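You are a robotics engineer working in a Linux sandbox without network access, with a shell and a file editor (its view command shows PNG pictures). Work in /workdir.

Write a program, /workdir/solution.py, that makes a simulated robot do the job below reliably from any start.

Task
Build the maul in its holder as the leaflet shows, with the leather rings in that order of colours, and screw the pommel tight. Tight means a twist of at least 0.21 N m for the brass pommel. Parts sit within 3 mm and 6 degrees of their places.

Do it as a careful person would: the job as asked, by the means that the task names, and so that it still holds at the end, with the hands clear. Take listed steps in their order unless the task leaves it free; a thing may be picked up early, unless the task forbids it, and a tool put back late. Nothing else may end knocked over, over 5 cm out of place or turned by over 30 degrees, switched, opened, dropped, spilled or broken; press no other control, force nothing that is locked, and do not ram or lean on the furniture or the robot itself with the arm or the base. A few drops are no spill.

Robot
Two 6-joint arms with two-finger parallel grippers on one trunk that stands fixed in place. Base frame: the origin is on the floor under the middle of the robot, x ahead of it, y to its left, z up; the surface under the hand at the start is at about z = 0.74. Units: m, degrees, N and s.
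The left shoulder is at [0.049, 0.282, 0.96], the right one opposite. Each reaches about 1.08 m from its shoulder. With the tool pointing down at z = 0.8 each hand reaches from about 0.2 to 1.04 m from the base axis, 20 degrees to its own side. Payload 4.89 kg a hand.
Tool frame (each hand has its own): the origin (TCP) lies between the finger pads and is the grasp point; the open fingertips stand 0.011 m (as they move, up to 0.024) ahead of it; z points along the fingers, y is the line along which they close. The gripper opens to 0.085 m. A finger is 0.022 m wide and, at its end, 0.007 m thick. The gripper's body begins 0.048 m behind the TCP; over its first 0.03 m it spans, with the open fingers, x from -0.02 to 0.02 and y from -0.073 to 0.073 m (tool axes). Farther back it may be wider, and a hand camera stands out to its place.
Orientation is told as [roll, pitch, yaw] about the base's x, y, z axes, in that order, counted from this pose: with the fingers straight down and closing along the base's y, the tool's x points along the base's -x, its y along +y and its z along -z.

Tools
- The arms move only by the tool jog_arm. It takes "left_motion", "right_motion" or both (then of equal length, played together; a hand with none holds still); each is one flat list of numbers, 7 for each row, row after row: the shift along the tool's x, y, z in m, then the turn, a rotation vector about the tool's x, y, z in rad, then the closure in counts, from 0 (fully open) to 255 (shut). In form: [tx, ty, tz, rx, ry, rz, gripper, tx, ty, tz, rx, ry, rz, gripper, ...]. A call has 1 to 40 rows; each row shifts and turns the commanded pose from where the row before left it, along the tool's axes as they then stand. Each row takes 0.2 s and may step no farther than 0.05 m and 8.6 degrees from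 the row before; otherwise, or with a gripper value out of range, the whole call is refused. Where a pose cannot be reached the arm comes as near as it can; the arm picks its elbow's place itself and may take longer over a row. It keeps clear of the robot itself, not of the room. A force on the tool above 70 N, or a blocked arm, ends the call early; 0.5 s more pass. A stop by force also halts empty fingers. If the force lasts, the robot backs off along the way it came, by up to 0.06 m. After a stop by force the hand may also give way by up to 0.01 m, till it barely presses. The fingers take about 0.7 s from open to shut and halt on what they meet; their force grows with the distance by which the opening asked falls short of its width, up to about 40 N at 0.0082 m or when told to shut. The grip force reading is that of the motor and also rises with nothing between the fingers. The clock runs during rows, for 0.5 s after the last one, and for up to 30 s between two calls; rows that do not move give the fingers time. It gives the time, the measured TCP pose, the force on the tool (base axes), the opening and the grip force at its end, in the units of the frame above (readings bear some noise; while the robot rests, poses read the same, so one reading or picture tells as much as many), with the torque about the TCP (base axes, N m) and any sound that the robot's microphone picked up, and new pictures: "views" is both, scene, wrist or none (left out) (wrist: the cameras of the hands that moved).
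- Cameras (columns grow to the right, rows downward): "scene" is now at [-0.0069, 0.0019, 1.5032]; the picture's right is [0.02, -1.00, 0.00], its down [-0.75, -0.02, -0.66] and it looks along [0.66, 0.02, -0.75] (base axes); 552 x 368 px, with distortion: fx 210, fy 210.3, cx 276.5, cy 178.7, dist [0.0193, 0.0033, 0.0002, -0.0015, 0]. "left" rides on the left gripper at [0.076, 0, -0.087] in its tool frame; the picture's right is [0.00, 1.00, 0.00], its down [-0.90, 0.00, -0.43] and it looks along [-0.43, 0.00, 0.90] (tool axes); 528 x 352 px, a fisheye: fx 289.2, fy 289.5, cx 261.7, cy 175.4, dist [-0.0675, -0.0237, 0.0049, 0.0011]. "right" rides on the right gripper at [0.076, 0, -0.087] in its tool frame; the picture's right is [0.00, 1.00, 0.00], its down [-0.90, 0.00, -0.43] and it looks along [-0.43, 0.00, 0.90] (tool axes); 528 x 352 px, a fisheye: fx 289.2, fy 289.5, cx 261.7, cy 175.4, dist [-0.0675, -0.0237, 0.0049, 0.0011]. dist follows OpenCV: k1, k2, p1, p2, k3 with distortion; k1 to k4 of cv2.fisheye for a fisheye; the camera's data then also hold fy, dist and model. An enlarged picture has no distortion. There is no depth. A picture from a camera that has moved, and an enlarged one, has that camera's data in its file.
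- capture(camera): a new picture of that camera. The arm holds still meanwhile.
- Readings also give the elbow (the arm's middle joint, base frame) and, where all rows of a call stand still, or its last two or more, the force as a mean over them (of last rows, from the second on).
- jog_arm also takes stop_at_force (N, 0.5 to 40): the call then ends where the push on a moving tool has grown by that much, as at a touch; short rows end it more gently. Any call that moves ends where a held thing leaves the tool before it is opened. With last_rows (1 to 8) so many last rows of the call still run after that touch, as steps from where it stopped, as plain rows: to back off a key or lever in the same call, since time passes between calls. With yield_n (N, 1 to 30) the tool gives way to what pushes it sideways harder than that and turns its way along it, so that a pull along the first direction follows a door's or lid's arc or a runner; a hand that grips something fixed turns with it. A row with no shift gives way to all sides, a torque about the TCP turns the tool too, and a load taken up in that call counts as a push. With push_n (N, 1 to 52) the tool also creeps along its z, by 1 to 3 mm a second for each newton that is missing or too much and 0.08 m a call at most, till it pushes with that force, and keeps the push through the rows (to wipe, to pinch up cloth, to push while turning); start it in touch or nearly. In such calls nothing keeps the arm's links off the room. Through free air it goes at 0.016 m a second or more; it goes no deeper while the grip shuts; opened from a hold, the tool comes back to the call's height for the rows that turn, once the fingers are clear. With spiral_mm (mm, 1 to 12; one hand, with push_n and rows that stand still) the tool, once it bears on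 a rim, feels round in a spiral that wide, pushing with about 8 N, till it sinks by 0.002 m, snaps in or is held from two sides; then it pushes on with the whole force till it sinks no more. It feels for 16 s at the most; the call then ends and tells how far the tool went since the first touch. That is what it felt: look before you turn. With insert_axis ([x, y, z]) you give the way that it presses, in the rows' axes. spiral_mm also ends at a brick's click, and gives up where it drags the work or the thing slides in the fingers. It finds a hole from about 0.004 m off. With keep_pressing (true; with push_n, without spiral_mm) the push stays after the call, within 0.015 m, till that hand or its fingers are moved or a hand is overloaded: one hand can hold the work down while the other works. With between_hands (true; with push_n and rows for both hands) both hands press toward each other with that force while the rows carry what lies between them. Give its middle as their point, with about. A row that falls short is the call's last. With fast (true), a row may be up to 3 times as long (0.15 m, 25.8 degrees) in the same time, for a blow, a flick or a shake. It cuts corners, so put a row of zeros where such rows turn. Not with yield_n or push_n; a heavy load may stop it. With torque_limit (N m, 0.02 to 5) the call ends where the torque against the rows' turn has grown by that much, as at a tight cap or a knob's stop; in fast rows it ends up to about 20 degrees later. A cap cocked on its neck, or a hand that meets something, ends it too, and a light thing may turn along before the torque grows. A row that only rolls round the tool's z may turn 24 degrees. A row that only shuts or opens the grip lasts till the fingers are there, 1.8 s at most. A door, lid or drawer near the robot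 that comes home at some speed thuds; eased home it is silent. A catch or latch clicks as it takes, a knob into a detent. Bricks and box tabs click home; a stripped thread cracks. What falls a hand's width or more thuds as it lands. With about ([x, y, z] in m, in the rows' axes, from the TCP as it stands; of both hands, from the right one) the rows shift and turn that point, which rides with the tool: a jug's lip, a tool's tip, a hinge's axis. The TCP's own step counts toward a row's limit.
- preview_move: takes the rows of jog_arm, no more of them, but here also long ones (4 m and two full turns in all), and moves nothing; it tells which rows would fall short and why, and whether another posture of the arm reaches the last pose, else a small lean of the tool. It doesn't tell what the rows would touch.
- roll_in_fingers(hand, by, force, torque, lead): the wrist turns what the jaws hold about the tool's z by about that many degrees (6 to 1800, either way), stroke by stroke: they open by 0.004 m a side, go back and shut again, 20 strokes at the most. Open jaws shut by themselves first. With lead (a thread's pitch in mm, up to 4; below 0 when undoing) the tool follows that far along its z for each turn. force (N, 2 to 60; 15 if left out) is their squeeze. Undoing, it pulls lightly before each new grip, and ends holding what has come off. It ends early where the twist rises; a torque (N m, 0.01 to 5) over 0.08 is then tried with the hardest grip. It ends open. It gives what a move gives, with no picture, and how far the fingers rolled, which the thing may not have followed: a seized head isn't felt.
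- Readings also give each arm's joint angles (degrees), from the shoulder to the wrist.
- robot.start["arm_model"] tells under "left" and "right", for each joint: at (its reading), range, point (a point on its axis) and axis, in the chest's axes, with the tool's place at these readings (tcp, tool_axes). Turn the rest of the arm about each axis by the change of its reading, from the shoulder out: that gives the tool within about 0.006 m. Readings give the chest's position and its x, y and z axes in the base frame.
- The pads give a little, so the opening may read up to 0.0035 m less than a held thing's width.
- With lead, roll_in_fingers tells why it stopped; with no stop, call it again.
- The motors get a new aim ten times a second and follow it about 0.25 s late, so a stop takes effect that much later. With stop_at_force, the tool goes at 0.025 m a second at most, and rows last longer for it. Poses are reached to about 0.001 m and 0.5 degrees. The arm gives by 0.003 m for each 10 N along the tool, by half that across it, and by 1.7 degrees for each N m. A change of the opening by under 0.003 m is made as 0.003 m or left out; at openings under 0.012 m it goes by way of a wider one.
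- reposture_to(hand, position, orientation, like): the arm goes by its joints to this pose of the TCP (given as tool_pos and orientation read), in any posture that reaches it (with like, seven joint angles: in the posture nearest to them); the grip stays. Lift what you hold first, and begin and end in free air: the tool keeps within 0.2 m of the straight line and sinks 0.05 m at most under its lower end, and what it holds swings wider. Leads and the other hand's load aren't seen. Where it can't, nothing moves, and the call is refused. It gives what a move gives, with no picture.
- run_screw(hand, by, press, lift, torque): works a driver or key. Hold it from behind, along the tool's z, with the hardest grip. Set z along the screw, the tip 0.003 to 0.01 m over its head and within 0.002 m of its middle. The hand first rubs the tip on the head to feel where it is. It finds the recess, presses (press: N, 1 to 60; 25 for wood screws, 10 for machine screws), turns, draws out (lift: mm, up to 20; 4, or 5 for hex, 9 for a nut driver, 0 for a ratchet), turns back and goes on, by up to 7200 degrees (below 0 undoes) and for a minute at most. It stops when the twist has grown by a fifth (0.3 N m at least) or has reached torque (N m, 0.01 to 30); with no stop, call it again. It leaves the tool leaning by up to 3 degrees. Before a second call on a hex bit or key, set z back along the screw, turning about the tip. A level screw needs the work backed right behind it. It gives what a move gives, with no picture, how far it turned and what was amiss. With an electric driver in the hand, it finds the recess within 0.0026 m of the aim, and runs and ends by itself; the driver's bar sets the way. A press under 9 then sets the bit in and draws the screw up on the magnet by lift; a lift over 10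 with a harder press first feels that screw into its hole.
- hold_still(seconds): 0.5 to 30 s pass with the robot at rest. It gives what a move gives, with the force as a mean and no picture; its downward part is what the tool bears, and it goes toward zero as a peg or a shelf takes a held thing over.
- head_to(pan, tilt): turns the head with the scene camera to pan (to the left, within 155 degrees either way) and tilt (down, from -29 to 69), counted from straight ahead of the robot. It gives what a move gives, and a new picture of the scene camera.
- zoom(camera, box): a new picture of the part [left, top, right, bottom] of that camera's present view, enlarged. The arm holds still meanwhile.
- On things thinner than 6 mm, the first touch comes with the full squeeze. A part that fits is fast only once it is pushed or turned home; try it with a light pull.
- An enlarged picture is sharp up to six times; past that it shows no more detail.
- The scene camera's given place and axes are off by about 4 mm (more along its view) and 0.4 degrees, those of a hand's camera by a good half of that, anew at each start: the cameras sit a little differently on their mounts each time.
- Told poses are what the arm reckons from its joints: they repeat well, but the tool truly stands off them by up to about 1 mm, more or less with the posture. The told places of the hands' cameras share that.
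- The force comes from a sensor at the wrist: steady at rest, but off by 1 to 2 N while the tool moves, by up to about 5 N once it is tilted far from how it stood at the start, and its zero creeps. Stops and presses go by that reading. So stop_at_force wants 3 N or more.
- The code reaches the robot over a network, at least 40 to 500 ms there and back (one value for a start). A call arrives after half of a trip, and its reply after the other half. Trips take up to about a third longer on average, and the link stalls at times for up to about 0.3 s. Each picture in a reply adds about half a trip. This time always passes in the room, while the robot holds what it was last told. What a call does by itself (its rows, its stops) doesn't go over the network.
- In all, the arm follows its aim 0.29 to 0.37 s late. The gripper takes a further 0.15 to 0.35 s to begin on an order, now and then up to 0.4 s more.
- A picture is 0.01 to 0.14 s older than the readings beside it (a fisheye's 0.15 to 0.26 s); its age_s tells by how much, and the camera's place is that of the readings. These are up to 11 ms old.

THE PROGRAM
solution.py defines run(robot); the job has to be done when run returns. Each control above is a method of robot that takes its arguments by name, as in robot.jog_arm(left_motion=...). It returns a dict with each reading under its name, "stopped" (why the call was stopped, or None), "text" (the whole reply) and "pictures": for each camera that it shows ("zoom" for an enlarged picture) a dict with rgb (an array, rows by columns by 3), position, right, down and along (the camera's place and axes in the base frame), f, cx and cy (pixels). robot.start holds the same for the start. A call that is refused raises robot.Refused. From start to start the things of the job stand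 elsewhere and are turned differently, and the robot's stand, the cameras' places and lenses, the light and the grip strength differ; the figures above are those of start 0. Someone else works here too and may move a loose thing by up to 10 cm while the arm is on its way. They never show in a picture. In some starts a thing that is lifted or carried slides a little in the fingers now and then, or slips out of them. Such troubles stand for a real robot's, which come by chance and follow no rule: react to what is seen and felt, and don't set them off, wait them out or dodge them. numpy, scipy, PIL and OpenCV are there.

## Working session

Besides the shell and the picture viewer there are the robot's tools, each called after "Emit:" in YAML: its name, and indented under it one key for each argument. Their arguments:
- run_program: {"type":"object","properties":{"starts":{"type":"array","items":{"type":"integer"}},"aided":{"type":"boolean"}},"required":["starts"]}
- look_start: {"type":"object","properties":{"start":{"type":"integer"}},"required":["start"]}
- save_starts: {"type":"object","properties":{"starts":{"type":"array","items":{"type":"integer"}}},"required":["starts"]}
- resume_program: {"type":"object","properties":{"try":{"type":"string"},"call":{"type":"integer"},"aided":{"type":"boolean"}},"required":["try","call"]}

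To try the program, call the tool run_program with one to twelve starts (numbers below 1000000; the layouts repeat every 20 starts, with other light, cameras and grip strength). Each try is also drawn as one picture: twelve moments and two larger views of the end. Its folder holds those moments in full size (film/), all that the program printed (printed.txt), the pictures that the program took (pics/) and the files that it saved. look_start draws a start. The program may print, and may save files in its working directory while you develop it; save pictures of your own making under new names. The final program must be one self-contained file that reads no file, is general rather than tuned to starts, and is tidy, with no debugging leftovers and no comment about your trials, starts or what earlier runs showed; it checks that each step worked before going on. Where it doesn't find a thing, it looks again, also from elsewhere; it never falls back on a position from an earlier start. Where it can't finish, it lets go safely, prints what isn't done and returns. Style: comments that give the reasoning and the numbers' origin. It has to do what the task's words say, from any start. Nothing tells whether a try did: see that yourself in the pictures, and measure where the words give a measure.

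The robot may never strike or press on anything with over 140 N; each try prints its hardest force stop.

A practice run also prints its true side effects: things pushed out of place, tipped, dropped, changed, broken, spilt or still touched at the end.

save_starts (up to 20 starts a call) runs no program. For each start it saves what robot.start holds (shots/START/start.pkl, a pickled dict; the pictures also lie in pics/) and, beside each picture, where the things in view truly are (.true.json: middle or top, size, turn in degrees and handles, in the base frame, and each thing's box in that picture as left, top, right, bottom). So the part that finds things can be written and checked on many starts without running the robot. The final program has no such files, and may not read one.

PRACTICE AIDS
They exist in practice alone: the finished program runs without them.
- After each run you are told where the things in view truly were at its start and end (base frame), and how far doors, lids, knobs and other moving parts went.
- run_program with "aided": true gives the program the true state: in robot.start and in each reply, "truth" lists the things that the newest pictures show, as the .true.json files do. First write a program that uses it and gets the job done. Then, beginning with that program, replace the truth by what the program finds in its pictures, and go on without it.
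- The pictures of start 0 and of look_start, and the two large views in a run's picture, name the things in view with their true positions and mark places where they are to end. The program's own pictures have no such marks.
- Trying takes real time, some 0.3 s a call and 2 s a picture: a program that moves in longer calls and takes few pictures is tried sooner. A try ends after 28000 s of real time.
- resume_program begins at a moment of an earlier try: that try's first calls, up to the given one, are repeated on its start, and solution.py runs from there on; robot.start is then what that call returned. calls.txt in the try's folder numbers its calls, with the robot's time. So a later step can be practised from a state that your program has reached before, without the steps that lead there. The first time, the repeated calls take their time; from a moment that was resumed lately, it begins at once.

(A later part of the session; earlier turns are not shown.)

```bash
cd /workdir && sed -n 520,760p solution.py
```

```text
        steps = Rotation.from_rotvec(np.radians(joints - self.rest)[:, None] * self.hinges).as_matrix()
        turned, moved, pivots, hinges = np.eye(3), np.zeros(3), [], []
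        for pivot, hinge, step in zip(self.pivots, self.hinges, steps):
            pivots.append(turned @ pivot + moved)
            hinges.append(turned @ hinge)
            turned, moved = turned @ step, moved + turned @ (pivot - step @ pivot)
        return np.array(pivots), np.array(hinges), turned @ self.rest_tool[0] + moved, turned @ self.rest_tool[1]

    def solve(self, pose, joints):
        """Joint angles for a pose, by Newton steps from the given ones; None if it is out of easy reach."""
        goal, behind = tool_axes(*pose[3:]), pose[3] - self.wound(joints)
        if abs(behind) > 60:
            joints = joints + np.eye(6)[5] * behind * self.hinges[5, 2]
        for _ in range(25):
            pivots, hinges, position, axes = self.chain(joints)
            error = np.append(pose[:3] - position, Rotation.from_matrix(goal @ axes.T).as_rotvec())
            if np.abs(error).max() < 5e-4:
                # Keep off the stops, a stretched elbow and a straight wrist: the arm loses its way there.
                inside = np.all((joints > self.limits[:, 0] + 6) & (joints < self.limits[:, 1] - 6))
                return joints if inside and joints[2] > 14 and 20 < joints[4] < 160 else None
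            jacobian = np.hstack([np.cross(hinges, position - pivots), hinges]).T
            step = np.degrees(np.linalg.solve(jacobian.T @ jacobian + 1e-5 * np.eye(6), jacobian.T @ error))
            joints = joints + step * min(1, 25 / np.abs(step).max())
        return None

    def spheres(self, joints, opening):
        """Middles and radii of spheres that enclose the forearm, the hand and its load."""
        pivots, _, position, axes = self.chain(joints)
        tip, half = fingertip(opening), opening / 2
        finger = [(0.005, half + 0.003, tip - 0.006, 0.007), (-0.005, half + 0.003, tip - 0.006, 0.007),
                  (0, half + 0.006, tip - 0.02, 0.012), (0, half + 0.013, tip - 0.045, 0.018),
                  (0, 0.046, -0.068, 0.026)]
        hand = np.array([*finger, *[(x, -y, z, r) for x, y, z, r in finger],
                         (0, 0, -0.07, 0.025), (0, 0, -0.115, 0.04), (0, 0, -0.165, 0.042),    # body
                         (-0.038, 0, -0.101, 0.026), (0.08, 0, -0.099, 0.026),                  # box, camera
                         (0, 0, -0.242, 0.062)])                                                # wrist
        if self.load:
            width, height = SIZE[self.load.kind]
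            hand = np.vstack([hand, *[[*(self.load.place + self.load.axes[:, 2] * z), width / 2 if z < 0.07 else 0.01]
                                      for z in np.arange(min(width, height) / 2, height, 0.03)]])
        links = np.vstack([np.linspace(pivots[4], pivots[3], 3), np.linspace(pivots[3], pivots[2], 6)[1:]])
        return np.vstack([position + hand[:, :3] @ axes.T, links]), np.append(hand[:, 3], [0.06] * len(links))

    def distance(self, spheres):
        """How far spheres keep from this arm, less 10 mm for the error of the two arms' models."""
        middles, radii = self.spheres(self.joints, self.opening)
        return np.min(np.linalg.norm(spheres[0][:, None] - middles, axis=2) - spheres[1][:, None] - radii) - 0.01

    def jog(self, rows, opening=None, **options):
        """Play rows of shifts and turns, after bringing the fingers to an opening if one is given.

        A still row at the end lets the arm come to rest for a picture. Gives the reason of a stop.
        """
        if opening is not None:
            self.closure = int(np.clip(round(255 * (1 - opening / 0.085)), 0, 255))
            rows = [np.zeros(6), np.zeros(6), *rows]
        rows = [[*row, self.closure] for row in [*rows, np.zeros(6)]]
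        for first in range(0, len(rows), 40):
            motion = [float(v) for row in rows[first:first + 40] for v in row]
            try:
                reply = self.link.call("jog_arm", **{f"{self.name}_motion": motion}, **options)
            except Trouble:
                self.aim, self.aim_axes = self.position, self.axes
                raise
            if reply["stopped"]:
                break
        # Rows count from the commanded pose, which is not told. It is tracked and drawn part of the
        # way towards the readings, which scatter round it by 0.3 mm and 0.2 degrees from move to
        # move; after the arm has been stopped or turned aside it is set to them.
        off = self.position - self.aim
        self.aim = self.aim + off * (1.0 if reply["stopped"] or np.linalg.norm(off) > 0.0015 else 0.4)
        off = Rotation.from_matrix(self.aim_axes.T @ self.axes).as_rotvec(degrees=True)
        self.aim_axes = self.aim_axes @ turn(off, 1.0 if np.linalg.norm(off) > 0.7 else 0.25)
        return reply["stopped"]

    def follow(self, poses, opening=None):
        """Move through the poses along straight lines, and make sure that the last was reached."""
        for _ in range(2):        # half a degree in the tracked attitude puts the end of a long way 5 mm off
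            rows = []
            for pose in stations([self.pose, *poses], 0.03 if self.load else 0.04):
                axes = tool_axes(*pose[3:])
                turned = Rotation.from_matrix(self.aim_axes.T @ axes).as_rotvec()
                n = int(np.linalg.norm(turned) / np.radians(8.5)) + 1        # a stop may have left the hand askew
                rows += [np.append((pose[:3] - self.aim) @ self.aim_axes, turned) / n] * n
                self.aim, self.aim_axes = pose[:3], axes
            stopped = self.jog(rows, opening)
            miss = np.linalg.norm(self.position - poses[-1][:3])
            if miss < 0.005 and not stopped:
                return
            if stopped or miss > 0.015 or np.linalg.norm(self.reading("wrist_force")) > 12:     # do not push on
                break
            poses, opening = poses[-1:], None
        raise Trouble(f"the {self.name} arm fell short: {stopped or 'blocked, or out of reach'}")

    def feel(self, legs, force=5.0):
        """Move straight from goal to goal, each (place, length of a row), until something is touched.

        The arm stops 0.3 s late, so rows of about 1 mm are used where a touch is to be expected.
        """
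        rows = []
        for goal, step in legs:
            way, self.aim = goal - self.aim, goal
            n = max(1, int(np.ceil(np.linalg.norm(way) / step)))
            rows += [[*way @ self.aim_axes / n, 0, 0, 0]] * n
        return self.jog(rows, stop_at_force=force)

    def roll(self, degrees, pitch=0.0, step=23.0, **options):
        """Turn about the tool's z, following a thread of this pitch (mm); such a row may step by 24 degrees."""
        n, sink = int(abs(degrees) / step) + 1, pitch / 1000 * degrees / 360
        self.aim, self.aim_axes = self.aim + self.aim_axes[:, 2] * sink, self.aim_axes @ turn(Z, degrees)
        return self.jog([[0, 0, sink / n, 0, 0, np.radians(degrees / n)]] * n, **options)

    def look(self, points):
        """An enlarged picture of these points by the hand's camera, with its place corrected."""
        self.camera.position = self.position + self.axes @ self.mount[0]
        self.camera.axes = self.mount[1] @ self.axes.T
        view = self.link.zoom(self.name, self.camera, points, 88)      # 528 / 6: sharp up to six times
        view.position = view.position + self.camera_error @ view.axes
        return view

    def fingers(self):
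        """The two fingers, pads and links, as solids that hide things in a picture."""
        width, tip = self.opening, fingertip(self.opening)
        solids = []
        for side in (1, -1):
            inner = side * width / 2
            solids += [block((-0.012, 0.012), (inner, inner + side * 0.008), (tip + 0.001, tip - 0.04)),
                       block((-0.009, 0.009), (inner, inner + side * 0.015), (tip - 0.005, tip - 0.04)),
                       block((-0.018, 0.018), (inner, inner + side * 0.035), (tip - 0.036, -0.09))]
        return [self.position + solid @ self.axes.T for solid in solids]

    def calibrate(self):
        """Find the camera's true place from where it sees the finger pads, until two openings agree on it."""
        agreed = False
        for width in (0.03, 0.055, 0.04, 0.065, 0.02, 0.045):      # a narrow one first: it is fitted more surely
            self.jog([], width)
            corners = block((-0.02, 0.02), (-width / 2 - 0.014, width / 2 + 0.014), (-0.012, 0.03))
            view = self.look(self.position + corners @ self.axes.T)
            sight, level = unit(self.position + self.axes[:, 2] * 0.015 - view.position), self.axes[:, 1]
            fit = max((locate(view, pad_edges(self.opening), self.position + sight * depth, self.axes,
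                              [(level, 0.008), (np.cross(sight, level), 0.008), (sight, 0.008)], [(sight, 0.3)])
                       for depth in (0, -0.005, 0.005)), key=lambda fit: fit.support)
            if fit.support > 0.75:
                error = view.axes @ (self.position - fit.place)
                if agreed and np.linalg.norm(error) < 0.0012:
                    self.camera_error = self.camera_error + error / 2
                    return
                self.camera_error, agreed = self.camera_error + error, True
        print(f"The {self.name} camera did not make out its fingers well; its measures may be a little off.")


# ---- Finding the parts and what stands round them -------------------------------------------------
AREA = (0.27, 0.96, -0.48, 0.48)      # x from, to, y from, to: the part of the bench that the hands can reach
LEVELS = (0.0, PLATE_HEIGHT, PLATE_HEIGHT + SOCKET_DEPTH)
CHANCE = 0.65           # a whole part bears out 0.8 or more of its edges; other things seldom reach this much


def likeness(colours, kind):
    """1 for the kind's own colour, 0 for others. Brightness counts less, as it depends on the shade."""
    return np.exp(-np.sum(((colours - np.float32(COLOUR[kind])) / np.float32([0.7, 0.25, 0.28])) ** 2, -1))


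def top_face(kind):
    """Points on the face that looks up, halfway between its bore and its rim."""
    width, height = {"rod": (0.026, FOOT_HEIGHT), "holder": (0.057, SOCKET_DEPTH), "pommel": (0.018, 0.02)}.get(
        kind) or (0.66 * SIZE[kind][0], SIZE[kind][1])
    return circle(width, height, 12)[1:]


def fitted(view, part, reach, hidden=()):
    """The part as the picture shows it. One on end keeps its level; any other may lean on something."""
    sight, close = unit(part.middle - view.position), view.pixel_size(part.middle) < 0.0004
    if part.on_end:
        turns, depth = [(Z, 30)] * (part.kind in ("rod", "holder")), [(sight, 0.004)] * close
    else:
        ahead = heading(yaw_of(part.axes[:, 2]))
        turns, depth = [(Z, 15), (np.cross(Z, ahead), 15), (ahead, 10)], [(sight, 0.015)]
    fit = locate(view, SHAPE[part.kind], part.place, part.axes, [(X, reach), (Y, reach), *depth], turns, hidden)
    seen = Part(part.kind, fit.place, fit.axes, fit.support).settled()
    # From close by, the apparent size tells the distance to about 3 mm. Needing more speaks against the fit.
    farther = (seen.lowest - part.lowest if part.on_end else min(0.0, seen.lowest - TABLE)) / sight[2]
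    seen.place, seen.support = seen.place - sight * farther, seen.support - 50 * max(0.0, abs(farther) - 0.003)
    if part.kind == "head":      # a fifth of its outline is lost against the equally pale table
        seen.support = min(1.0, seen.support / 0.8)
    return seen


def ways_to_lie(part):
    """Attitudes in which a part may have come to rest here, close enough together for a fit to reach any other."""
    leans = {"rod": [0], "head": [0, 9, 18, 72, 81, 90], "pommel": [0, 18, 54, 90, 126, 162, 180]}.get(
        part.kind, [0, 18, 42, 66, 90])
    ways = []
    for lean in leans:        # on end it may also stand on the holder's plate or socket
        for yaw, up in itertools.product(range(0, 360, 30), [0.004]) if lean % 180 else itertools.product([0], LEVELS):
            ways.append(replace(part, axes=turn(Z, yaw) @ turn(Y, lean)).resting(part.middle, TABLE + up))
    return ways


def peaks(score, least):
    """Flat indices of a map's eight highest peaks above a level; they lie at least five cells apart."""
    found = np.flatnonzero((score == ndimage.maximum_filter(score, 9)) & (score > least))
    return found[np.argsort(-score.ravel()[found])][:8]


def sightings(view, kinds, area):
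    """Upright parts of these kinds within an area (x from, to, y from, to): by colour, then by outline."""
    colours, found = view.colours(), []
    xs, ys = np.arange(*area[:2], 0.003), np.arange(*area[2:], 0.003)
    for kind in kinds:
        level = TABLE + PLATE_HEIGHT * (kind == "holder")
        grid, face = block(xs, ys, [level]), top_face(kind)
        middle = face.mean(0)
        alike = likeness(colours, kind)
        score = sample(alike, view.project(grid[:, None] + face)).mean(1)
        if kind == "head":       # as pale as the table, so it is told by its dark bore
            bright = sample(colours[..., 0].copy(), view.project(grid[:, None] + np.vstack([middle, face[::3]])))
            score *= np.clip(bright[:, 1:].min(1) - bright[:, 0], 0, 1)
        else:                    # the colour must end at the rim
            score -= 0.7 * sample(alike, view.project(grid[:, None] + middle + 2.2 * (face - middle))).mean(1)
        score = (score * view.shows(view.project(grid + middle))).reshape(len(xs), len(ys))
        found += [fitted(view, Part(kind, grid[peak], np.eye(3)), 0.007) for peak in peaks(score, 0.25)]
    return [part for part in found if part.support > CHANCE]


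def new_edges(view, before, known):
    """How strongly each pixel shows an edge that an earlier picture lacks, the known things aside."""
    def edges(image):
        smooth = cv2.GaussianBlur(image, (0, 0), 0.8)
        return np.linalg.norm(np.dstack([cv2.Sobel(smooth, cv2.CV_32F, *d) / 8 for d in ((1, 0), (0, 1))]), axis=2)

    # The margins allow for grain, and the root for pale parts on the pale table.
    new = np.sqrt(np.maximum(edges(view.image) - 1.3 * ndimage.maximum_filter(edges(before.image), 3) - 0.004, 0))
    new[view.cover([solid for thing in known for solid in thing.solids(0.004)], 2)] = 0
    return new


def spots(view, image, width):
    """Places, at the height of a lying part's middle, where an image has bright patches of about this width."""
    xs, ys = np.arange(*AREA[:2], 0.003), np.arange(*AREA[2:], 0.003)
    grid = block(xs, ys, [TABLE + 0.018])
    score = ndimage.gaussian_filter(sample(image, view.project(grid)).reshape(len(xs), len(ys)), width / 0.006)
```

```bash
cd /workdir && sed -n 1,330p src/g_job.py
```

```text
# ---- The job ----------------------------------------------------------------------------------------
ABOVE_TIP = 0.036                     # from here a hand's own camera sees the rod's tip past its load
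POMMEL_DROP = 0.004                   # the pommel's thread begins this far up its bore
TIGHT = 0.21                          # N m, as the task asks
SPARE = 0.04                          # N m: the twist sags by 0.03 more with time, and is read to about 0.01
FLAT = 30.0                           # from one of the pommel's twelve flats to the next
STROKES = 30                          # at the most; tightening takes about 70 degrees, and a stroke gains 2 to 8
WRIST_END = 165.0                     # the last joint's stops are at 175 degrees


class Job:
    def __init__(self, robot):
        self.link = Link(robot)
        self.arms = [Arm(self.link, "left"), Arm(self.link, "right")]
        self.bench = Bench()
        self.head_camera, self.first_view = None, None
        self.obstacles = False        # mask of what is in the way, in pictures like the first view
        self.drift = np.zeros(3)      # what the head camera's places are off by
        self.refuted = []             # sightings that a closer look did not bear out, or that no hand can get to
        self.tried = []               # the grips tried in this step
        self.taken_from = None        # the pose in which the load can be put back; None once it must stay
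        self.over_seat = False        # whether the part of this step has been over its seat
        self.strokes = iter(range(STROKES))

    @property
    def step(self):
        return len(self.bench.built)

    @property
    def tip(self):
        return self.bench.holder.place + Z * ROD_LENGTH

    def other(self, arm):
        return self.arms[arm is self.arms[0]]

    def fingers(self):
        return self.arms[0].fingers() + self.arms[1].fingers()

    # -- Moving about
    def park(self, arm):
        goal = park_pose(arm)
        if not arm.is_at(goal):
            route = self.bench.room is not None and self.bench.route(arm, goal, self.other(arm), arm.opening)
            # Without a map: straight up is always free, and 1.04 m is above the rod and the leaflets.
            arm.follow(route or [raised(arm.pose, max(0.0, 1.04 - arm.position[2])), goal])

    def park_both(self):
        for arm in self.arms:
            self.park(arm)

    def travel(self, arm, goal, opening=None):
        width, other = opening or arm.opening, self.other(arm)
        route = self.bench.route(arm, goal, other, width)
        if route is None and other.load is None:
            self.park(other)
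            route = self.bench.route(arm, goal, other, width)
        if route is None:
            raise Trouble(f"the {arm.name} arm has no free way")
        arm.follow(route, opening)

    def hover(self, arm, pose, height, opening=None):
        """Go to a height above a pose, with the other arm out of the way of coming down to it."""
        joints, other = arm.solve(pose, arm.joints), self.other(arm)
        if joints is None or other.distance(arm.spheres(joints, 0.085)) < 0.01:
            self.park(other)
        self.travel(arm, raised(pose, height), opening)

    def post(self, arm):
        """Where a hand stands to watch the rod from the side."""
        yaw = station_yaw(arm)
        return np.array([*(self.tip + Z * 0.03 - heading(yaw) * 0.12), yaw, LEAN])

    def watch(self, arm):
        if not arm.is_at(self.post(arm)) or arm.opening < 0.06:
            self.travel(arm, self.post(arm), 0.075)

    # -- Finding things
    def head_view(self, points):
        view = self.link.zoom("scene", self.head_camera, points, 92)        # 552 / 6: sharp up to six times
        view.position = view.position + self.drift
        return view

    def scan(self, kinds):
        """Sightings by the head camera, in two enlarged halves of the bench."""
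        seen = []
        for ys in ((AREA[2], 0.02), (-0.02, AREA[3])):
            view = self.head_view(block(AREA[:2], (ys[0] - 0.04, ys[1] + 0.04), (TABLE, TABLE + 0.07)))
            seen += sightings(view, kinds, (*AREA[:2], *ys))
        return seen

    def search(self, kinds):
        """Sightings by the hands' cameras from above, one quarter of the bench after another."""
        for x, arm in itertools.product((0.72, 0.46), self.arms):
            arm.follow([np.array([x - 0.04, 0.2 * arm.side, 1.1, 0, 0])], 0.085)
            area = (x - 0.2, x + 0.2, *sorted((-0.03 * arm.side, 0.42 * arm.side)))
            view = arm.look(block(area[:2], area[2:], [TABLE]))
            self.park(arm)
            yield sightings(view, kinds, area)

    def find_holder(self):
        """Find the socket and measure it from close by. That also tells how far off the head camera is."""
        self.head_camera = View(self.link.call("head_to", pan=0, tilt=50)["pictures"]["scene"])
        from_head = self.scan({"holder"})
        for seen in itertools.chain([from_head], self.search({"holder"})):
            for guess, arm in itertools.product(best_sightings(seen, ["holder"] * 2), self.arms):
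                arm.follow([np.array([*(guess.place + Z * 0.29), station_yaw(arm), 0])], 0.075)     # above all else
                holder = fitted(arm.look(guess.place + circle(SOCKET_WIDTH + 0.06, 0.005)), guess, 0.028)
                self.park(arm)
                if holder.support > SURE:
                    self.bench.holder, self.drift = holder, (holder.place - guess.place) * (seen is from_head)
                    return
        raise Trouble("the holder was not found")

    def survey(self):
        """Find the loose parts, and map whatever else stands on the bench."""
        bench, wanted = self.bench, ORDER[self.step:]
        fixed = [bench.holder, *bench.built]
        self.park_both()
        wide = self.head_view(np.vstack([block((0.28, 0.95), (-0.62, 0.62), [TABLE]), [0.95, 0, TABLE + 0.3]]))
        seen = []
        for more in itertools.chain([self.scan(set(wanted))], self.search(set(wanted))):
            seen += [part for part in more if span(part.place, bench.holder.place) > SOCKET_WIDTH / 2]
            one_to_a_place = best_sightings(seen, [part.kind for part in seen])
            crowded = clutter(wide, one_to_a_place + fixed) | self.obstacles
            bench.loose = best_sightings([self.weighed(part, wide, crowded) for part in seen], wanted)
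            sure = [part for part in bench.loose if part.support > SURE]
            if len(sure) == len(wanted):
                break
        if self.first_view and wanted[0] not in [part.kind for part in sure]:
            guesses = self.guesses(wide, new_edges(wide, self.first_view, sure + bench.built))
            bench.loose += [replace(part, support=SURE - 0.04 * (1 + rank)) for rank, part in enumerate(guesses)]
        self.first_view = self.first_view or wide
        # What was once in the way stays on the map, or a wrong guess could cut a hole in it.
        self.obstacles = self.obstacles | clutter(wide, bench.loose + fixed)
        bench.room = room_map(wide, self.obstacles)

    def weighed(self, part, view, crowded):
        """A sighting, with less support if it was refuted before or if other things crowd round it.

        What lies in the midst of other things is likely a drawing, or belongs to another kit.
        """
        around = part.middle + circle(SIZE[part.kind][0] + 0.05, 0)
        hemmed = max(float(sample(crowded, view.project(points)).mean()) for points in (part.place, around))
        refuted = any(old.kind == part.kind and span(old.place, part.place) < 0.008 for old in self.refuted)
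        return replace(part, support=part.support - 0.3 * (hemmed + refuted))      # 0.3 takes the best below SURE

    def guesses(self, view, new):
        """Where the next part may be if it is not standing on the table, the likeliest place first."""
        guess, holder = Part(ORDER[self.step], np.zeros(3), np.eye(3)), self.bench.holder
        if guess.kind == "rod":
            # Standing on the holder it looks much as if it lay pointing away, so a hand first looks from above.
            rod = fallen_rod(view, new)
            return [guess.resting(rod.middle, TABLE + LEVELS[-1]), rod] if rod else []
        # Where the bench has changed, and then where the maul hides it from the head camera.
        behind = holder.place + np.outer((0.055, 0.09, 0.125), heading(yaw_of(holder.place - view.position)))
        return [guess.resting(spot) for spot in (*spots(view, new, 0.03), *behind)]

    # -- Taking a part and putting it down
    def measure(self, arm, part, anyhow):
        """A loose part as the hand over it sees it; None if it is not there. `anyhow`: it may lie in any way."""
        kind, guessed = part.kind, part.support <= SURE
        if kind == "rod" and not part.upright:                  # see fallen_rod
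            return replace(part, support=1.0)
        size, height = SIZE[kind][0] + (0.05 if guessed else 0.03), part.cylinders()[0][2]
        view = arm.look(part.middle + lathe((size, -height / 2), (size, height / 2)))
        reach = 0.02 if guessed else 0.012
        seen = fitted(view, part, reach, arm.fingers())
        if anyhow and (guessed or seen.support < 0.8):          # one that lies as expected has 0.8 or more
            best = max((fitted(view, way, reach, arm.fingers()) for way in ways_to_lie(part)),
                       key=lambda way: way.support)
            seen = best if best.support > max(seen.support + 0.08, CHANCE) else seen
        colour = view.colour(seen.place + top_face(kind) @ seen.axes.T)
        if kind in RINGS and max(RINGS, key=lambda ring: likeness(colour, ring)) != kind:
            return None
        # A rod that leans a little bears out only its foot, which has half of its edges.
        least = 0.45 if kind == "rod" else CHANCE if guessed else 0.5
        return replace(seen, support=1.0) if seen.support > least else None

    def choose_grip(self, kind):
        depth = self.tip[2] - self.bench.seat(self.step)[2]
        if kind == "pommel":
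            tilts = {0.0: 0.0}                         # it is turned by the last joint
        elif kind == "rod":
            tilts = {0.0: 0.01, 18.0: 0.0}             # tilted any more, the camera loses sight of its foot
        else:                                          # upright, a low part would have to slide the last of the way
            tilts = {0.0: 0.0, LEAN: 0.09 if kind == "head" else 0.012 if depth > 0.064 else -0.005}
        for arm, part, pose in self.bench.grips(self.arms, kind, tilts, self.tried)[:20]:
            if self.bench.route(arm, raised(pose, HOVER), None, spread(kind)):
                self.tried.append(pose)
                return arm, part, pose
        self.refuted += [part for part in self.bench.loose if part.kind == kind]
        raise Trouble(f"no {NAME[kind]} was found within reach")

    def reach_round(self, arm, part, pose):
        """Bring the open fingers down round a part; gives it as it is seen there, or None after going up again."""
        goal = pose[:3]
        stopped = arm.feel([(goal + Z * (HOVER - 0.015), 0.02), (goal + Z * 0.004, 0.04), (goal, 0.002)], 6.0)
        if arm.position[2] - goal[2] < 0.003:
            if stopped:                                # it was the table
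                arm.follow([raised(arm.pose, 0.003)])
            seen = self.measure(arm, part, anyhow=False)        # someone may have moved it meanwhile
            if seen and span(seen.middle, part.middle) < 0.004:
                return seen
        arm.follow([raised(arm.pose, goal[2] + HOVER - arm.position[2])])
        return None

    def take(self, kind):
        """Grip a part of this kind, however it lies, and lift it; gives the arm that holds it."""
        loose = self.bench.loose
        for _ in range(10):
            arm, part, pose = self.choose_grip(kind)
            self.hover(arm, pose, HOVER, spread(kind))
            seen = self.measure(arm, part, anyhow=True)
            loose.remove(part)
            if seen is None:
                self.refuted.append(part)
                if part.support > SURE:
                    raise Trouble(f"the {NAME[kind]} is no longer where it was seen")
                continue
            loose[:] = [other for other in loose if other.support > SURE or other.kind != kind]
            as_planned = seen.axes[:, 2] @ part.axes[:, 2] > PLUMB and span(seen.middle, part.middle) < 0.012
            correction = grip_pose(seen, *pose[3:]) - grip_pose(part, *pose[3:])
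            between = as_planned and self.reach_round(arm, seen, pose + correction)
            if between:
                arm.grip(between)
                self.taken_from = arm.pose
                if not arm.holds():
                    raise Trouble(f"the grip missed the {NAME[kind]}")
                arm.follow([raised(arm.pose, LIFT)])
                return arm
            loose.append(seen)
        raise Trouble(f"no hand got round the {NAME[kind]}")

    def let_go(self, arm, then=()):
        """Open the fingers and draw them straight up, until they are above what they held and the rod in it."""
        top = np.vstack(arm.carried.solids())[:, 2].max()
        if span(arm.position, self.tip) < 0.05:
            top = max(top, self.tip[2])
        opening, arm.load = min(max(arm.opening + 0.004, spread(arm.load.kind)), 0.085), None
        arm.follow([raised(arm.pose, max(0.02, top + 0.045 - arm.position[2])), *then], opening)

    def set_down(self, arm, pose):
        """Lower the load until it is felt to rest on the table, and let go of it."""
        self.hover(arm, pose, LIFT)
        arm.feel([(pose[:3] - Z * 0.012, 0.0015)], 4.0)         # slowly all the way: it may have slid in the fingers
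        self.bench.loose.append(arm.carried.settled().resting(arm.carried.middle))
        self.let_go(arm)

    def fetch(self, kind):
        """Take a part upright. One that has fallen over is first stood up again, a quarter turn at a time."""
        for _ in range(5):
            arm = self.take(kind)
            if arm.carried.upright:
                return arm
            # Where there was no room for a tilted grip, this only takes the part to a place that has it.
            poses = self.bench.free_poses(arm, arm.pose[4] + righting(arm.carried, *arm.pose[3:]))
            self.set_down(arm, next((pose for pose in poses[:20] if self.bench.route(
                arm, raised(pose, LIFT), None, arm.opening)), self.taken_from))
        raise Trouble(f"the {NAME[kind]} could not be stood up")

    # -- The rod
    def find_foot(self, arm, view, lowest, swings=(0,)):
        """Note how the held rod hangs, from where its foot is seen; tells whether it was, at `lowest` or higher.

        It may have slid down between the pads, and may have swung about them by any of `swings` (degrees).
        """
        rod, closing, fits = arm.carried, arm.axes[:, 1], []
        grip = rod.place + rod.axes[:, 2] * ((arm.position - rod.place) @ rod.axes[:, 2])
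        for swung in (turn(closing, swing) for swing in swings):
            fits.append(locate(view, FOOT, grip + swung @ (rod.place - grip), swung @ rod.axes,
                               [(closing, 0.006), (Z, 0.04), (np.cross(closing, Z), 0.012)], [(Z, 6)], arm.fingers()))
        fits = [fit for fit in fits if arm.holds() and fit.support > 0.55 and fit.place[2] > lowest]
        if fits:
            foot = max(fits, key=lambda fit: fit.support)
            lean = np.cross(foot.axes[:, 2], unit(grip - foot.place))      # the shaft runs from the foot to the grip
            arm.note_load(Part("rod", foot.place, turn(lean, np.degrees(1)) @ foot.axes))
        return bool(fits)

    def set_rod(self, arm):
        holder, stood = self.bench.holder, arm.carried.place - Z * LIFT
        if not self.find_foot(arm, arm.look(stood + lathe((0.06, 0), (0.06, LIFT + FOOT_HEIGHT))), stood[2] + LIFT / 2):
            raise Trouble("the rod was not seen to rise with the hand")
        # A hexagon fits every 60 degrees: take the turn that is nearest to the hand's usual one.
        twist = yaw_of((holder.axes @ arm.carried.axes.T)[:, 0]) + arm.pose[3]
        yaw = station_yaw(arm) + (twist - station_yaw(arm) + 30) % 60 - 30
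        above = holder.place + Z * (SOCKET_DEPTH + 0.008)
        self.travel(arm, arm.pose_for(above + Z * 0.015, yaw))
        self.over_seat = True
        for _ in range(8):
            view = arm.look(holder.place + lathe((SOCKET_WIDTH + 0.012, 0), (SOCKET_WIDTH, 0.04)))
            if not self.find_foot(arm, view, above[2] - 0.004):        # a hexagon that lies lower may be the socket
                # The rod may have slid until its foot trailed: lift it clear, and look farther round.
                arm.follow([raised(arm.pose, LIFT + 0.01)])
                wide = arm.look(arm.carried.place + lathe((0.2, -LIFT), (0.2, FOOT_HEIGHT)))
                if not self.find_foot(arm, wide, above[2], range(-24, 25, 6)):
                    raise Trouble("the rod's foot is not to be seen under the hand")
                self.taken_from = arm.pose_for(stood, self.taken_from[3])
                arm.follow([arm.pose_for(above + Z * 0.015, yaw)])
                continue
            rod = arm.carried
            socket = locate(view, Shape(SHAPE["holder"].body), holder.place, holder.axes,
                            [(X, 0.004), (Y, 0.004)], hidden=rod.solids(0.002) + arm.fingers())
            if socket.support < 0.55:
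                raise Trouble("the socket is not to be seen round the rod's foot")
            # The socket's 0.4 mm a side lets the foot turn by 2 degrees, and takes up a lean of one.
            miss = (yaw_of((holder.axes @ rod.axes.T)[:, 0]) + 30) % 60 - 30
            if span(rod.place, socket.place) > 0.003 or abs(miss) > 0.6 or np.hypot(*rod.axes[:2, 2]) > np.radians(1):
                arm.follow([arm.pose_for(socket.place * [1, 1, 0] + above * Z, arm.pose[3] + miss)])
                continue
            floor = arm.position + socket.place - rod.place
            arm.feel([(floor + Z * (SOCKET_DEPTH + 0.003), 0.01), (floor - Z * 0.003, 0.0012)], 4.0)
            if arm.position[2] - floor[2] < SOCKET_DEPTH / 2:
                return self.let_go(arm)
            arm.follow([raised(arm.pose, 0.01)])
        raise Trouble("the rod's foot would not go into the socket")

    def right_rod(self):
        """Bring home a rod that has slipped into the socket and stands cocked; tells whether it is now at its seat.

        Each hand closes loosely round the shaft low down, where it is near the middle however it leans.
        """
        place = self.bench.holder.place
        self.park_both()
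        view = self.head_view(place + circle(PLATE_SIDE, 0))
        if likeness(view.colour(place + top_face("rod")), "rod") < 0.6:        # a foot on its side looks darker
            return False
        for arm in self.arms:
            self.watch(arm)
            if self.sees_tip(arm):        # no lean that this hand could right; it would only topple a rod on the rim
                continue
```

```bash
cd /workdir && sed -n '330,$p' src/g_job.py; cat runs/064_start80/printed.txt; cat dev/redo80.py
```

```text
                continue
            yaw = station_yaw(arm)
            before = np.array([*(place + Z * 0.06 - heading(yaw) * 0.08), yaw, QUARTER])
            self.travel(arm, before, 0.085)
            if not arm.feel([(place + Z * 0.06, 0.003)]):
                arm.jog([], ROD_WIDTH + 0.002)
            arm.follow([before], 0.085)
            self.watch(arm)
        return self.is_on_rod(self.arms[0])

    # -- Parts on the rod
    def find_tip(self, view, bare, hidden):
        """The rod's tip, with so much of the rod bare, near where it belongs.

        Against a grey ground, glints and the thread's crests show more strongly than its outline, so
        it is fitted in many small patches, and the fit that bears out most of its edges is taken.
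        """
        across, sight = view.across(self.tip), unit(self.tip - view.position)
        # Its height is known to 1 mm and its place to 4 mm, which counts for more the steeper the view.
        upward = np.cross(across, sight) * sight[2] * 0.0045
        return max((locate(view, rod_end(bare), self.tip + across * aside + upward * share, np.eye(3),
                           [(across, 0.002), (Z, 0.0006), (np.cross(across, Z), 0.001)], hidden=hidden)
                    for aside in np.linspace(-0.006, 0.006, 5) for share in (0, -0.5, 0.5, -1, 1)),
                   key=lambda fit: fit.support)

    def sees_tip(self, arm):
        view = arm.look(self.tip + lathe((0.026, -0.03), (0.026, 0.005)))
        return self.find_tip(view, 0.025, self.fingers()).support > 0.5

    def compare(self, arm):
        """Where the rod's tip is, counted from the middle of the load's underside.

        Each hand's camera tells the offset across its line of sight; the other hand's also
        tells the height, and whether the load has tipped between the pads.
        """
        kind, other, fingers = arm.load.kind, self.other(arm), self.fingers()
        bare = min(0.025, self.tip[2] - self.bench.seat(self.step)[2] - 0.002)
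        directions, offsets, heights = [], [], []
        for camera in (other, arm):
            part = arm.carried
            view = camera.look(np.vstack([*part.solids(0.008), self.tip + circle(0.02, -bare - 0.003)]))
            across = view.across(self.tip)
            depth = np.cross(across, Z)
            reach = 0.01 if camera is other else 0.005
            held = locate(view, SHAPE[kind], part.place, part.axes, [(across, reach), (Z, reach), (depth, 0.002)],
                          [(depth, 12)] if camera is other else (), fingers)
            part = Part(kind, held.place - depth * ((held.place - part.place) @ depth), held.axes)
            end = self.find_tip(view, bare, fingers + part.solids())
            if not arm.holds() or held.support < 0.45 or end.support < 0.45:
                raise Trouble(f"the {NAME[kind]} and the rod's tip were not both seen by the {camera.name} camera")
            arm.note_load(part)
            directions.append(across[:2])
            offsets.append((end.place - held.place) @ across)
            heights.append(end.place[2] - held.place[2])
        return np.array([*np.linalg.solve(directions, offsets), heights[0]])

    def line_up(self, arm):
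        """Hold the load upright over the rod; gives the hand's place at which the two would meet."""
        for _ in range(4):
            offset = self.compare(arm)
            upright = arm.pose_for(arm.carried.place + offset + Z * ABOVE_TIP, station_yaw(arm))
            if np.hypot(*offset[:2]) < 0.005 and abs(upright[4] - arm.pose[4]) < 2.0:
                return arm.position + offset
            arm.follow([upright])
        raise Trouble(f"the {NAME[arm.load.kind]} could not be lined up with the rod")

    def thread(self, arm):
        """Lead the load down the rod as far as the hand can go; tells whether it was felt to meet its seat."""
        kind = arm.load.kind
        self.travel(arm, arm.pose_for(self.tip + Z * ABOVE_TIP, station_yaw(arm)))
        self.over_seat = True
        self.watch(self.other(arm))
        depth = POMMEL_DROP if kind == "pommel" else self.tip[2] - self.bench.seat(self.step)[2]
        for _ in range(4):
            meet = self.line_up(arm)
            deepest = min(depth + 0.003, arm.free_length())
            legs = [(meet + Z * 0.012, 0.02), (meet + Z * 0.003, 0.02), (meet - Z * 0.005, 0.0012),
                    (meet - Z * max(0.005, deepest - 0.006), 0.04), (meet - Z * deepest, 0.0012)]
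            stopped = arm.feel(legs)
            if stopped and arm.holds() and 0.006 < meet[2] - arm.position[2] < deepest - 0.008:     # it only rubbed
                stopped = arm.feel([(np.array([*arm.position[:2], meet[2] - deepest]), 0.003)], 12.0)
            if not arm.holds():
                raise Trouble(f"the {NAME[kind]} slipped from the fingers")
            sunk = meet[2] - arm.position[2]
            if sunk > min(0.55 * depth, 0.006):
                return bool(stopped) and abs(sunk - depth) < 0.0025
            arm.follow([raised(arm.pose, sunk + ABOVE_TIP)])
        raise Trouble(f"the {NAME[kind]} would not go on the rod")

    def find_on_rod(self, arm, step, reach):
        """How far above its seat the hand's camera finds the part of a step; None if it does not find it."""
        kind, place = ORDER[step], self.bench.seat(step) + Z * (reach - 0.004)
        shape, least, hidden = SHAPE[kind], 0.5, self.fingers()
        if kind == "rod":
            # An empty socket passes for the foot's top, and any crest of the thread for the tip: both must be seen.
            if not self.sees_tip(arm):
                return None
            shape, least = Shape(hexagon(FOOT_FLATS, FOOT_HEIGHT)), 0.8       # a foot on the rim gives up to 0.6
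        if kind != "pommel":
            hidden.append(place + lathe((0.013, shape.body[:, 2].max()), (0.013, self.tip[2] - place[2])))
        view = arm.look(place + np.vstack([shape.body * [1.4, 1.4, 1] + Z * z for z in (-reach, reach)]))
        across = view.across(place)
        fit = locate(view, shape, place, self.bench.holder.axes,
                     [(across, 0.004), (Z, reach), (np.cross(across, Z), 0.001)], hidden=hidden)
        return fit.place[2] - place[2] + reach - 0.004 if fit.support > least else None

    def is_on_rod(self, first, reach=0.004):
        """Whether the part of this step is seen at its seat, by one hand or else by the other."""
        for arm in (first, self.other(first)):
            self.watch(arm)
            if self.find_on_rod(arm, self.step, reach) is not None:
                return True
        return False

    # -- The pommel
    def pommel_gap(self, arm):
        """The gap between the pommel and its seat, as the watching hand sees it; good to about 2 mm."""
        gap = self.find_on_rod(arm, self.step, 0.009)
        if gap is None:
            raise Trouble("the pommel is not to be seen on the rod")
        return gap

    def retake_pommel(self, arm):
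        """Grip the pommel again where it stands on the rod."""
        self.watch(self.other(arm))
        pommel = Part("pommel", self.bench.seat(self.step) + Z * self.pommel_gap(self.other(arm)), np.eye(3))
        pose = grip_pose(pommel, station_yaw(arm), 0.0)
        self.travel(arm, raised(pose, LIFT), spread("pommel"))
        if arm.feel([(pose[:3], 0.004)]):
            raise Trouble("the fingers met something beside the pommel")
        arm.jog([], grip_width("pommel") - 0.006)
        arm.note_load(pommel)
        self.taken_from = None

    def run_down(self, arm):
        """Screw the pommel down to the top ring, in strokes over the wrist's whole range and with a light grip."""
        width, watcher = grip_width("pommel"), self.other(arm)
        gap = self.pommel_gap(watcher)
        if gap > self.tip[2] - self.bench.seat(self.step)[2] - POMMEL_DROP / 3:
            raise Trouble("the pommel has not dropped onto the thread")
        self.taken_from = None        # from now on, lifting the pommel would lift the whole maul
        for _ in range(3):
            left = (gap + 0.002) / (PITCH / 1000) * 360
            while left > 0:
                if arm.wrist > WRIST_END - 60:
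                    arm.roll(-WRIST_END - arm.wrist, opening=width + 0.008)
                    arm.jog([], width - 0.006)
                stroke = min(left, WRIST_END - arm.wrist)
                left = 0 if arm.roll(stroke, PITCH, torque_limit=0.1) else left - stroke
            gap, before = self.pommel_gap(watcher), gap
            if gap < 0.003:           # the twist, and not the picture, tells whether the last of it is closed
                return
            if gap > before - 0.0005:
                break
        raise Trouble("the pommel did not follow the thread")

    def press_on(self, arm):
        """One short, slow stroke with the hardest grip; gives the twist that the pommel then bears at rest.

        The pads carry most while they lie on two of the pommel's flats, and less the farther they
        have slipped from there. So they go back by more than they can have slipped, and feel for the flats.
        """
        arm.roll(-10 - FLAT * round(arm.wrist / FLAT), opening=grip_width("pommel") + 0.008)
        idle = arm.twist
        arm.jog([], 0.0)
        idle = (idle + arm.twist) / 2
        for _ in range(30):       # for each newton of grip they carry 0.010 N m or more on the flats, 0.006 before them
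            arm.roll(2.0)
            if arm.twist - idle > 0.008 * arm.reading("finger_force"):
                break
        arm.roll(7.8, step=0.1)       # half a degree a second, which is about as fast as the pommel follows
        for _ in range(4):            # half of the twist felt while turning is drag, which takes 10 s to fade
            self.link.call("hold_still", seconds=2.5)
            if arm.twist - idle < TIGHT:
                break
        return arm.twist - idle

    def tighten(self, arm):
        """Make strokes until the pommel is tight with some to spare; gives the twist that it bears at rest.

        A weak grip may not get as far as the spare, and then makes all its strokes.
        """
        felt, twist = [0.0, 0.0], 0.0
        for _ in itertools.islice(self.strokes, STROKES * 2 // 3):        # the rest is left for the other hand
            felt.append(self.press_on(arm))
            twist = np.median(felt[-3:])          # so that no single stray reading decides
            if twist > TIGHT + SPARE:
                break
        if twist < TIGHT:
            raise Trouble("the pommel did not come tight")
        return twist

    # -- All steps
    def add(self, kind, attempt):
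        """Fit the part of this step. On a new attempt it may turn out to be on the rod already."""
        arm = self.arms[attempt % 2]          # by turns, as one hand may see better or grip harder
        on_rod = self.over_seat and self.is_on_rod(self.other(arm), 0.009 if kind == "pommel" else 0.004)
        if on_rod and kind != "pommel":
            return
        if on_rod:
            self.retake_pommel(arm)
        else:
            if attempt:
                if kind == "rod" and self.right_rod():
                    return
                self.survey()
            self.over_seat = False
            arm = self.fetch(kind)
        felt_home = False
        if kind == "rod":
            self.set_rod(arm)
        elif kind == "pommel":
            if not on_rod:
                self.thread(arm)
            self.run_down(arm)
            print(f"The pommel bears a twist of {self.tighten(arm):.2f} N m at rest.")
            self.let_go(arm)
        else:
            felt_home = self.thread(arm)
            self.let_go(arm, [self.post(arm)])
        if not felt_home and not self.is_on_rod(self.other(arm)):
            raise Trouble(f"the {NAME[kind]} is not at its seat")

    def clear_hands(self):
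        """After a trouble: put back what is still held, or let go of it where it has to stay."""
        for arm in self.arms:
            if arm.holds() and self.taken_from is not None:
                if self.bench.built and span(arm.position, self.tip) < 0.05:       # off the rod first, feeling its way
                    rise = self.tip[2] + ABOVE_TIP - arm.carried.place[2]
                    if rise > 0.005 and arm.feel([(arm.position + Z * rise, 0.004)], 4.0):
                        self.let_go(arm)
                        continue
                self.set_down(arm, self.taken_from)
            elif arm.load:
                self.let_go(arm)

    def build(self):
        for arm in self.arms:
            self.park(arm)
            arm.calibrate()
        self.find_holder()
        self.survey()
        for kind in ORDER:
            self.tried, self.over_seat = [], False
            for attempt in range(8):
                try:
                    self.clear_hands()
                    self.add(kind, attempt)
                    break
                except SETBACKS as trouble:
                    print(f"Step {self.step + 1}, {NAME[kind]}: {trouble}.")
            else:
                raise Trouble(f"the {NAME[kind]} could not be fitted")
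            self.bench.built.append(Part(kind, self.bench.seat(self.step), np.eye(3)))


def run(robot):
    job = Job(robot)
    try:
        job.build()
        print("The maul is built and its pommel is tight.")
    except SETBACKS as trouble:
        print(f"Not finished: {trouble}. Still to do: {', '.join(NAME[kind] for kind in ORDER[job.step:])}.")
    try:
        job.clear_hands()
        job.park_both()
    except SETBACKS as trouble:
        print(f"The hands could not be taken clear: {trouble}.")
Step 8, blue ring: the right arm fell short: stopped in row 12 (right hand): the held thing left the tool; the commanded pose is now the measured one.
Step 13, pommel: the pommel would not go on the rod.
Step 13, pommel: the pommel would not go on the rod.
Step 13, pommel: the pommel would not go on the rod.
Step 13, pommel: the pommel would not go on the rod.
Step 13, pommel: the pommel would not go on the rod.
Step 13, pommel: the left arm fell short: stopped in row 9 (left hand): the held thing left the tool; the commanded pose is now the measured one.
Step 13, pommel: no pommel was found within reach.
Step 13, pommel: the left arm fell short: stopped in row 13 (left hand): the held thing left the tool; the commanded pose is now the measured one.
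Not finished: the pommel could not be fitted. Still to do: pommel.
import sys,pickle,glob,json
exec(''.join(open(f).read() for f in sorted(glob.glob('/workdir/src/[a-z]_*.py'))))
np.set_printoptions(precision=2,suppress=True,linewidth=200)
RUN='/workdir/runs/064_start80'
class R: start=pickle.load(open('/workdir/shots/80/start.pkl','rb'))
job=Job(R); L,Rr=job.arms
def pic(n):
    p=json.load(open(f'{RUN}/pics/{n:03d}_zoom.json')); p['rgb']=cv2.imread(f'{RUN}/pics/{n:03d}_zoom.png')[...,::-1].copy(); return View(p)
def put(arm,n,width):
    v=pic(n); axes=(arm.mount[1].T@v.axes).T; pos=v.position-axes@arm.mount[0]
    y,p,r=Rotation.from_matrix(axes@np.diag([-1.,1,-1])).as_euler('ZYX',degrees=True)
    job.link.readings.update({arm.name+'_tool_pos':pos,arm.name+'_orientation':[r,p,y],arm.name+'_grip_width':width})
    arm.n=n
job.link.zoom=lambda name,*a: pic((L if name=='left' else Rr).n)
for arm,ns in ((L,[3,6,8]),(Rr,[12,14])):
    it=iter(ns); arm.jog=lambda rows,w,arm=arm,it=it: put(arm,next(it),w)
    try: arm.calibrate()
    except StopIteration: print('more')
    print(arm.name,arm.camera_error*1000)
put(L,20,0.075)
h=fitted(L.look([0]),Part('holder',np.array([0.65,0.03,0.752]),np.eye(3)),0.028); job.bench.holder=h; print('holder',h.place*1000,h.support)
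job.bench.built=[None]*12
def overlay(view,shape,fit,im):
    pts,_=edge_points(view,shape,fit.place,fit.axes,())
    for u in view.project(fit.place+pts@fit.axes.T)[::2]: cv2.circle(im,tuple(int(round(x*8)) for x in u),7,(0,255,0),-1,shift=3)
_loc=locate; _ft=Job.find_tip; ims=[]
def locate(view,shape,*a,**k):
    f=_loc(view,shape,*a,**k)
    if shape is SHAPE['pommel']:
        ims.append(view.rgb[...,::-1].copy()); overlay(view,shape,f,ims[-1]); print('   held',f.place*1000,round(f.support,2),end=' ')
    return f
def ft(self,view,bare,hidden):
    f=_ft(self,view,bare,hidden); overlay(view,rod_end(bare),f,ims[-1]); print('tip',f.place*1000,round(f.support,2)); return f
Job.find_tip=ft
if __name__=='__main__':
  for n in (238,242,246,250,277,282,318,358,398):
    a,o=(L,Rr) if pic(n+1).position[1]>0.03 else (Rr,L)
    a,o=(L,Rr) if pic(n).position[1]<0.03 else (Rr,L)
    put(o,n,0.075); put(a,n+1,0.0308)
    a.note_load(Part('pommel',a.position-Z*(fingertip(0.032)+0.004),np.eye(3)))
    print(n,a.name,a.position*1000); print('   offset',job.compare(a)*1000)
  t=[cv2.copyMakeBorder(i,0,max(0,540-i.shape[0]),0,max(0,380-i.shape[1]),0)[:540,:380] for i in ims[:8]]
  cv2.imwrite('/workdir/pics/refit_080.png',np.vstack([np.hstack(t[:4]),np.hstack(t[4:])]))
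```

```bash
cd /workdir && time python3 dev/redo80.py; ls runs/064_start80; grep -n "" runs/064_start80/calls.txt | sed -n 232,262p | cut -c1-260
```

```text
left [ 0.81 -0.33  1.75]
right [ 0.91 -0.47  7.29]
holder [649.08  28.81 752.  ] 0.96
238 left [ 650.09   28.42 1013.86]
   held [647.74  29.24 987.99] 0.93 tip [649.13  30.85 949.48] 0.79
   held [649.03  29.51 987.64] 0.99 tip [649.52  29.71 951.09] 0.91
   offset [  0.24   0.46 -38.5 ]
242 left [ 649.78   29.28 1011.08]
   held [646.25  28.15 985.53] 0.93 tip [649.27  30.36 949.65] 0.82
   held [648.73  30.42 984.97] 0.98 tip [649.75  29.7  951.18] 0.99
   offset [  0.56  -0.25 -35.88]
246 left [ 650.96   28.83 1010.83]
   held [648.76  29.84 984.57] 0.93 tip [649.23  30.22 949.62] 0.79
   held [649.89  29.97 983.96] 0.99 tip [649.79  29.61 951.6 ] 1.0
   offset [ -0.18  -0.28 -34.95]
250 left [ 650.49   29.1  1011.96]
   held [647.54  28.59 985.64] 0.96 tip [649.46  30.53 949.52] 0.81
   held [649.42  30.2  985.06] 1.0 tip [649.65  29.66 951.1 ] 0.95
   offset [ -0.16  -0.14 -36.12]
277 left [ 650.03   28.97 1013.65]
   held [647.34  28.93 988.51] 0.97 tip [650.31  31.43 949.47] 0.85
   held [648.95  30.08 987.87] 0.99 tip [650.09  29.74 950.59] 0.9
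   offset [  0.65   0.17 -39.04]
282 left [ 650.31   29.74 1010.65]
   held [647.43  29.62 985.88] 0.94 tip [650.14  31.33 949.63] 0.83
   held [649.25  30.85 984.87] 0.98 tip [649.94  29.97 951.18] 1.0
   offset [  0.41  -0.59 -36.25]
318 left [ 647.34   28.62 1014.76]
   held [645.15  28.74 989.02] 0.93 tip [650.41  31.46 949.22] 0.82
   held [646.68  29.39 988.79] 0.99 tip [649.85  29.47 951.41] 0.95
   offset [  2.88   0.36 -39.81]
358 left [ 649.72   27.98 1014.1 ]
   held [647.34  28.38 988.97] 0.97 tip [648.39  30.01 951.47] 0.81
   held [648.86  28.93 988.3 ] 1.0 tip [649.69  29.81 951.11] 0.83
   offset [  0.57   1.15 -37.5 ]
398 left [ 648.16   29.32 1014.83]
   held [646.36  29.26 988.34] 0.92 tip [649.62  30.99 949.45] 0.84
   held [647.67  29.89 988.2 ] 0.99 tip [649.97  29.9  951.16] 0.93
   offset [  1.92   0.39 -38.89]
calls.txt
film
film.png
pics
printed.txt
solution.py
232:232 607.3 s jog_arm
233:233 607.4 s zoom
234:234 612.4 s jog_arm
235:235 612.5 s zoom
236:236 614.5 s jog_arm
237:237 615.9 s jog_arm
238:238 620.2 s jog_arm
239:239 623.8 s jog_arm
240:240 623.9 s zoom
241:241 625.0 s zoom
242:242 629.6 s jog_arm
243:243 631.0 s jog_arm
244:244 631.1 s zoom
245:245 632.6 s zoom
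246:246 637.0 s jog_arm
247:247 638.4 s jog_arm
248:248 638.5 s zoom
249:249 640.8 s zoom
250:250 645.9 s jog_arm
251:251 647.2 s jog_arm
252:252 647.3 s zoom
253:253 648.8 s zoom
254:254 653.0 s jog_arm
255:255 654.4 s jog_arm
256:256 657.6 s jog_arm
257:257 660.9 s jog_arm
258:258 667.5 s jog_arm
259:259 669.7 s jog_arm
260:260 676.4 s jog_arm
261:261 680.1 s jog_arm
262:262 680.2 s zoom
real	0m19.789s
user	0m18.714s
sys	0m1.732s
```

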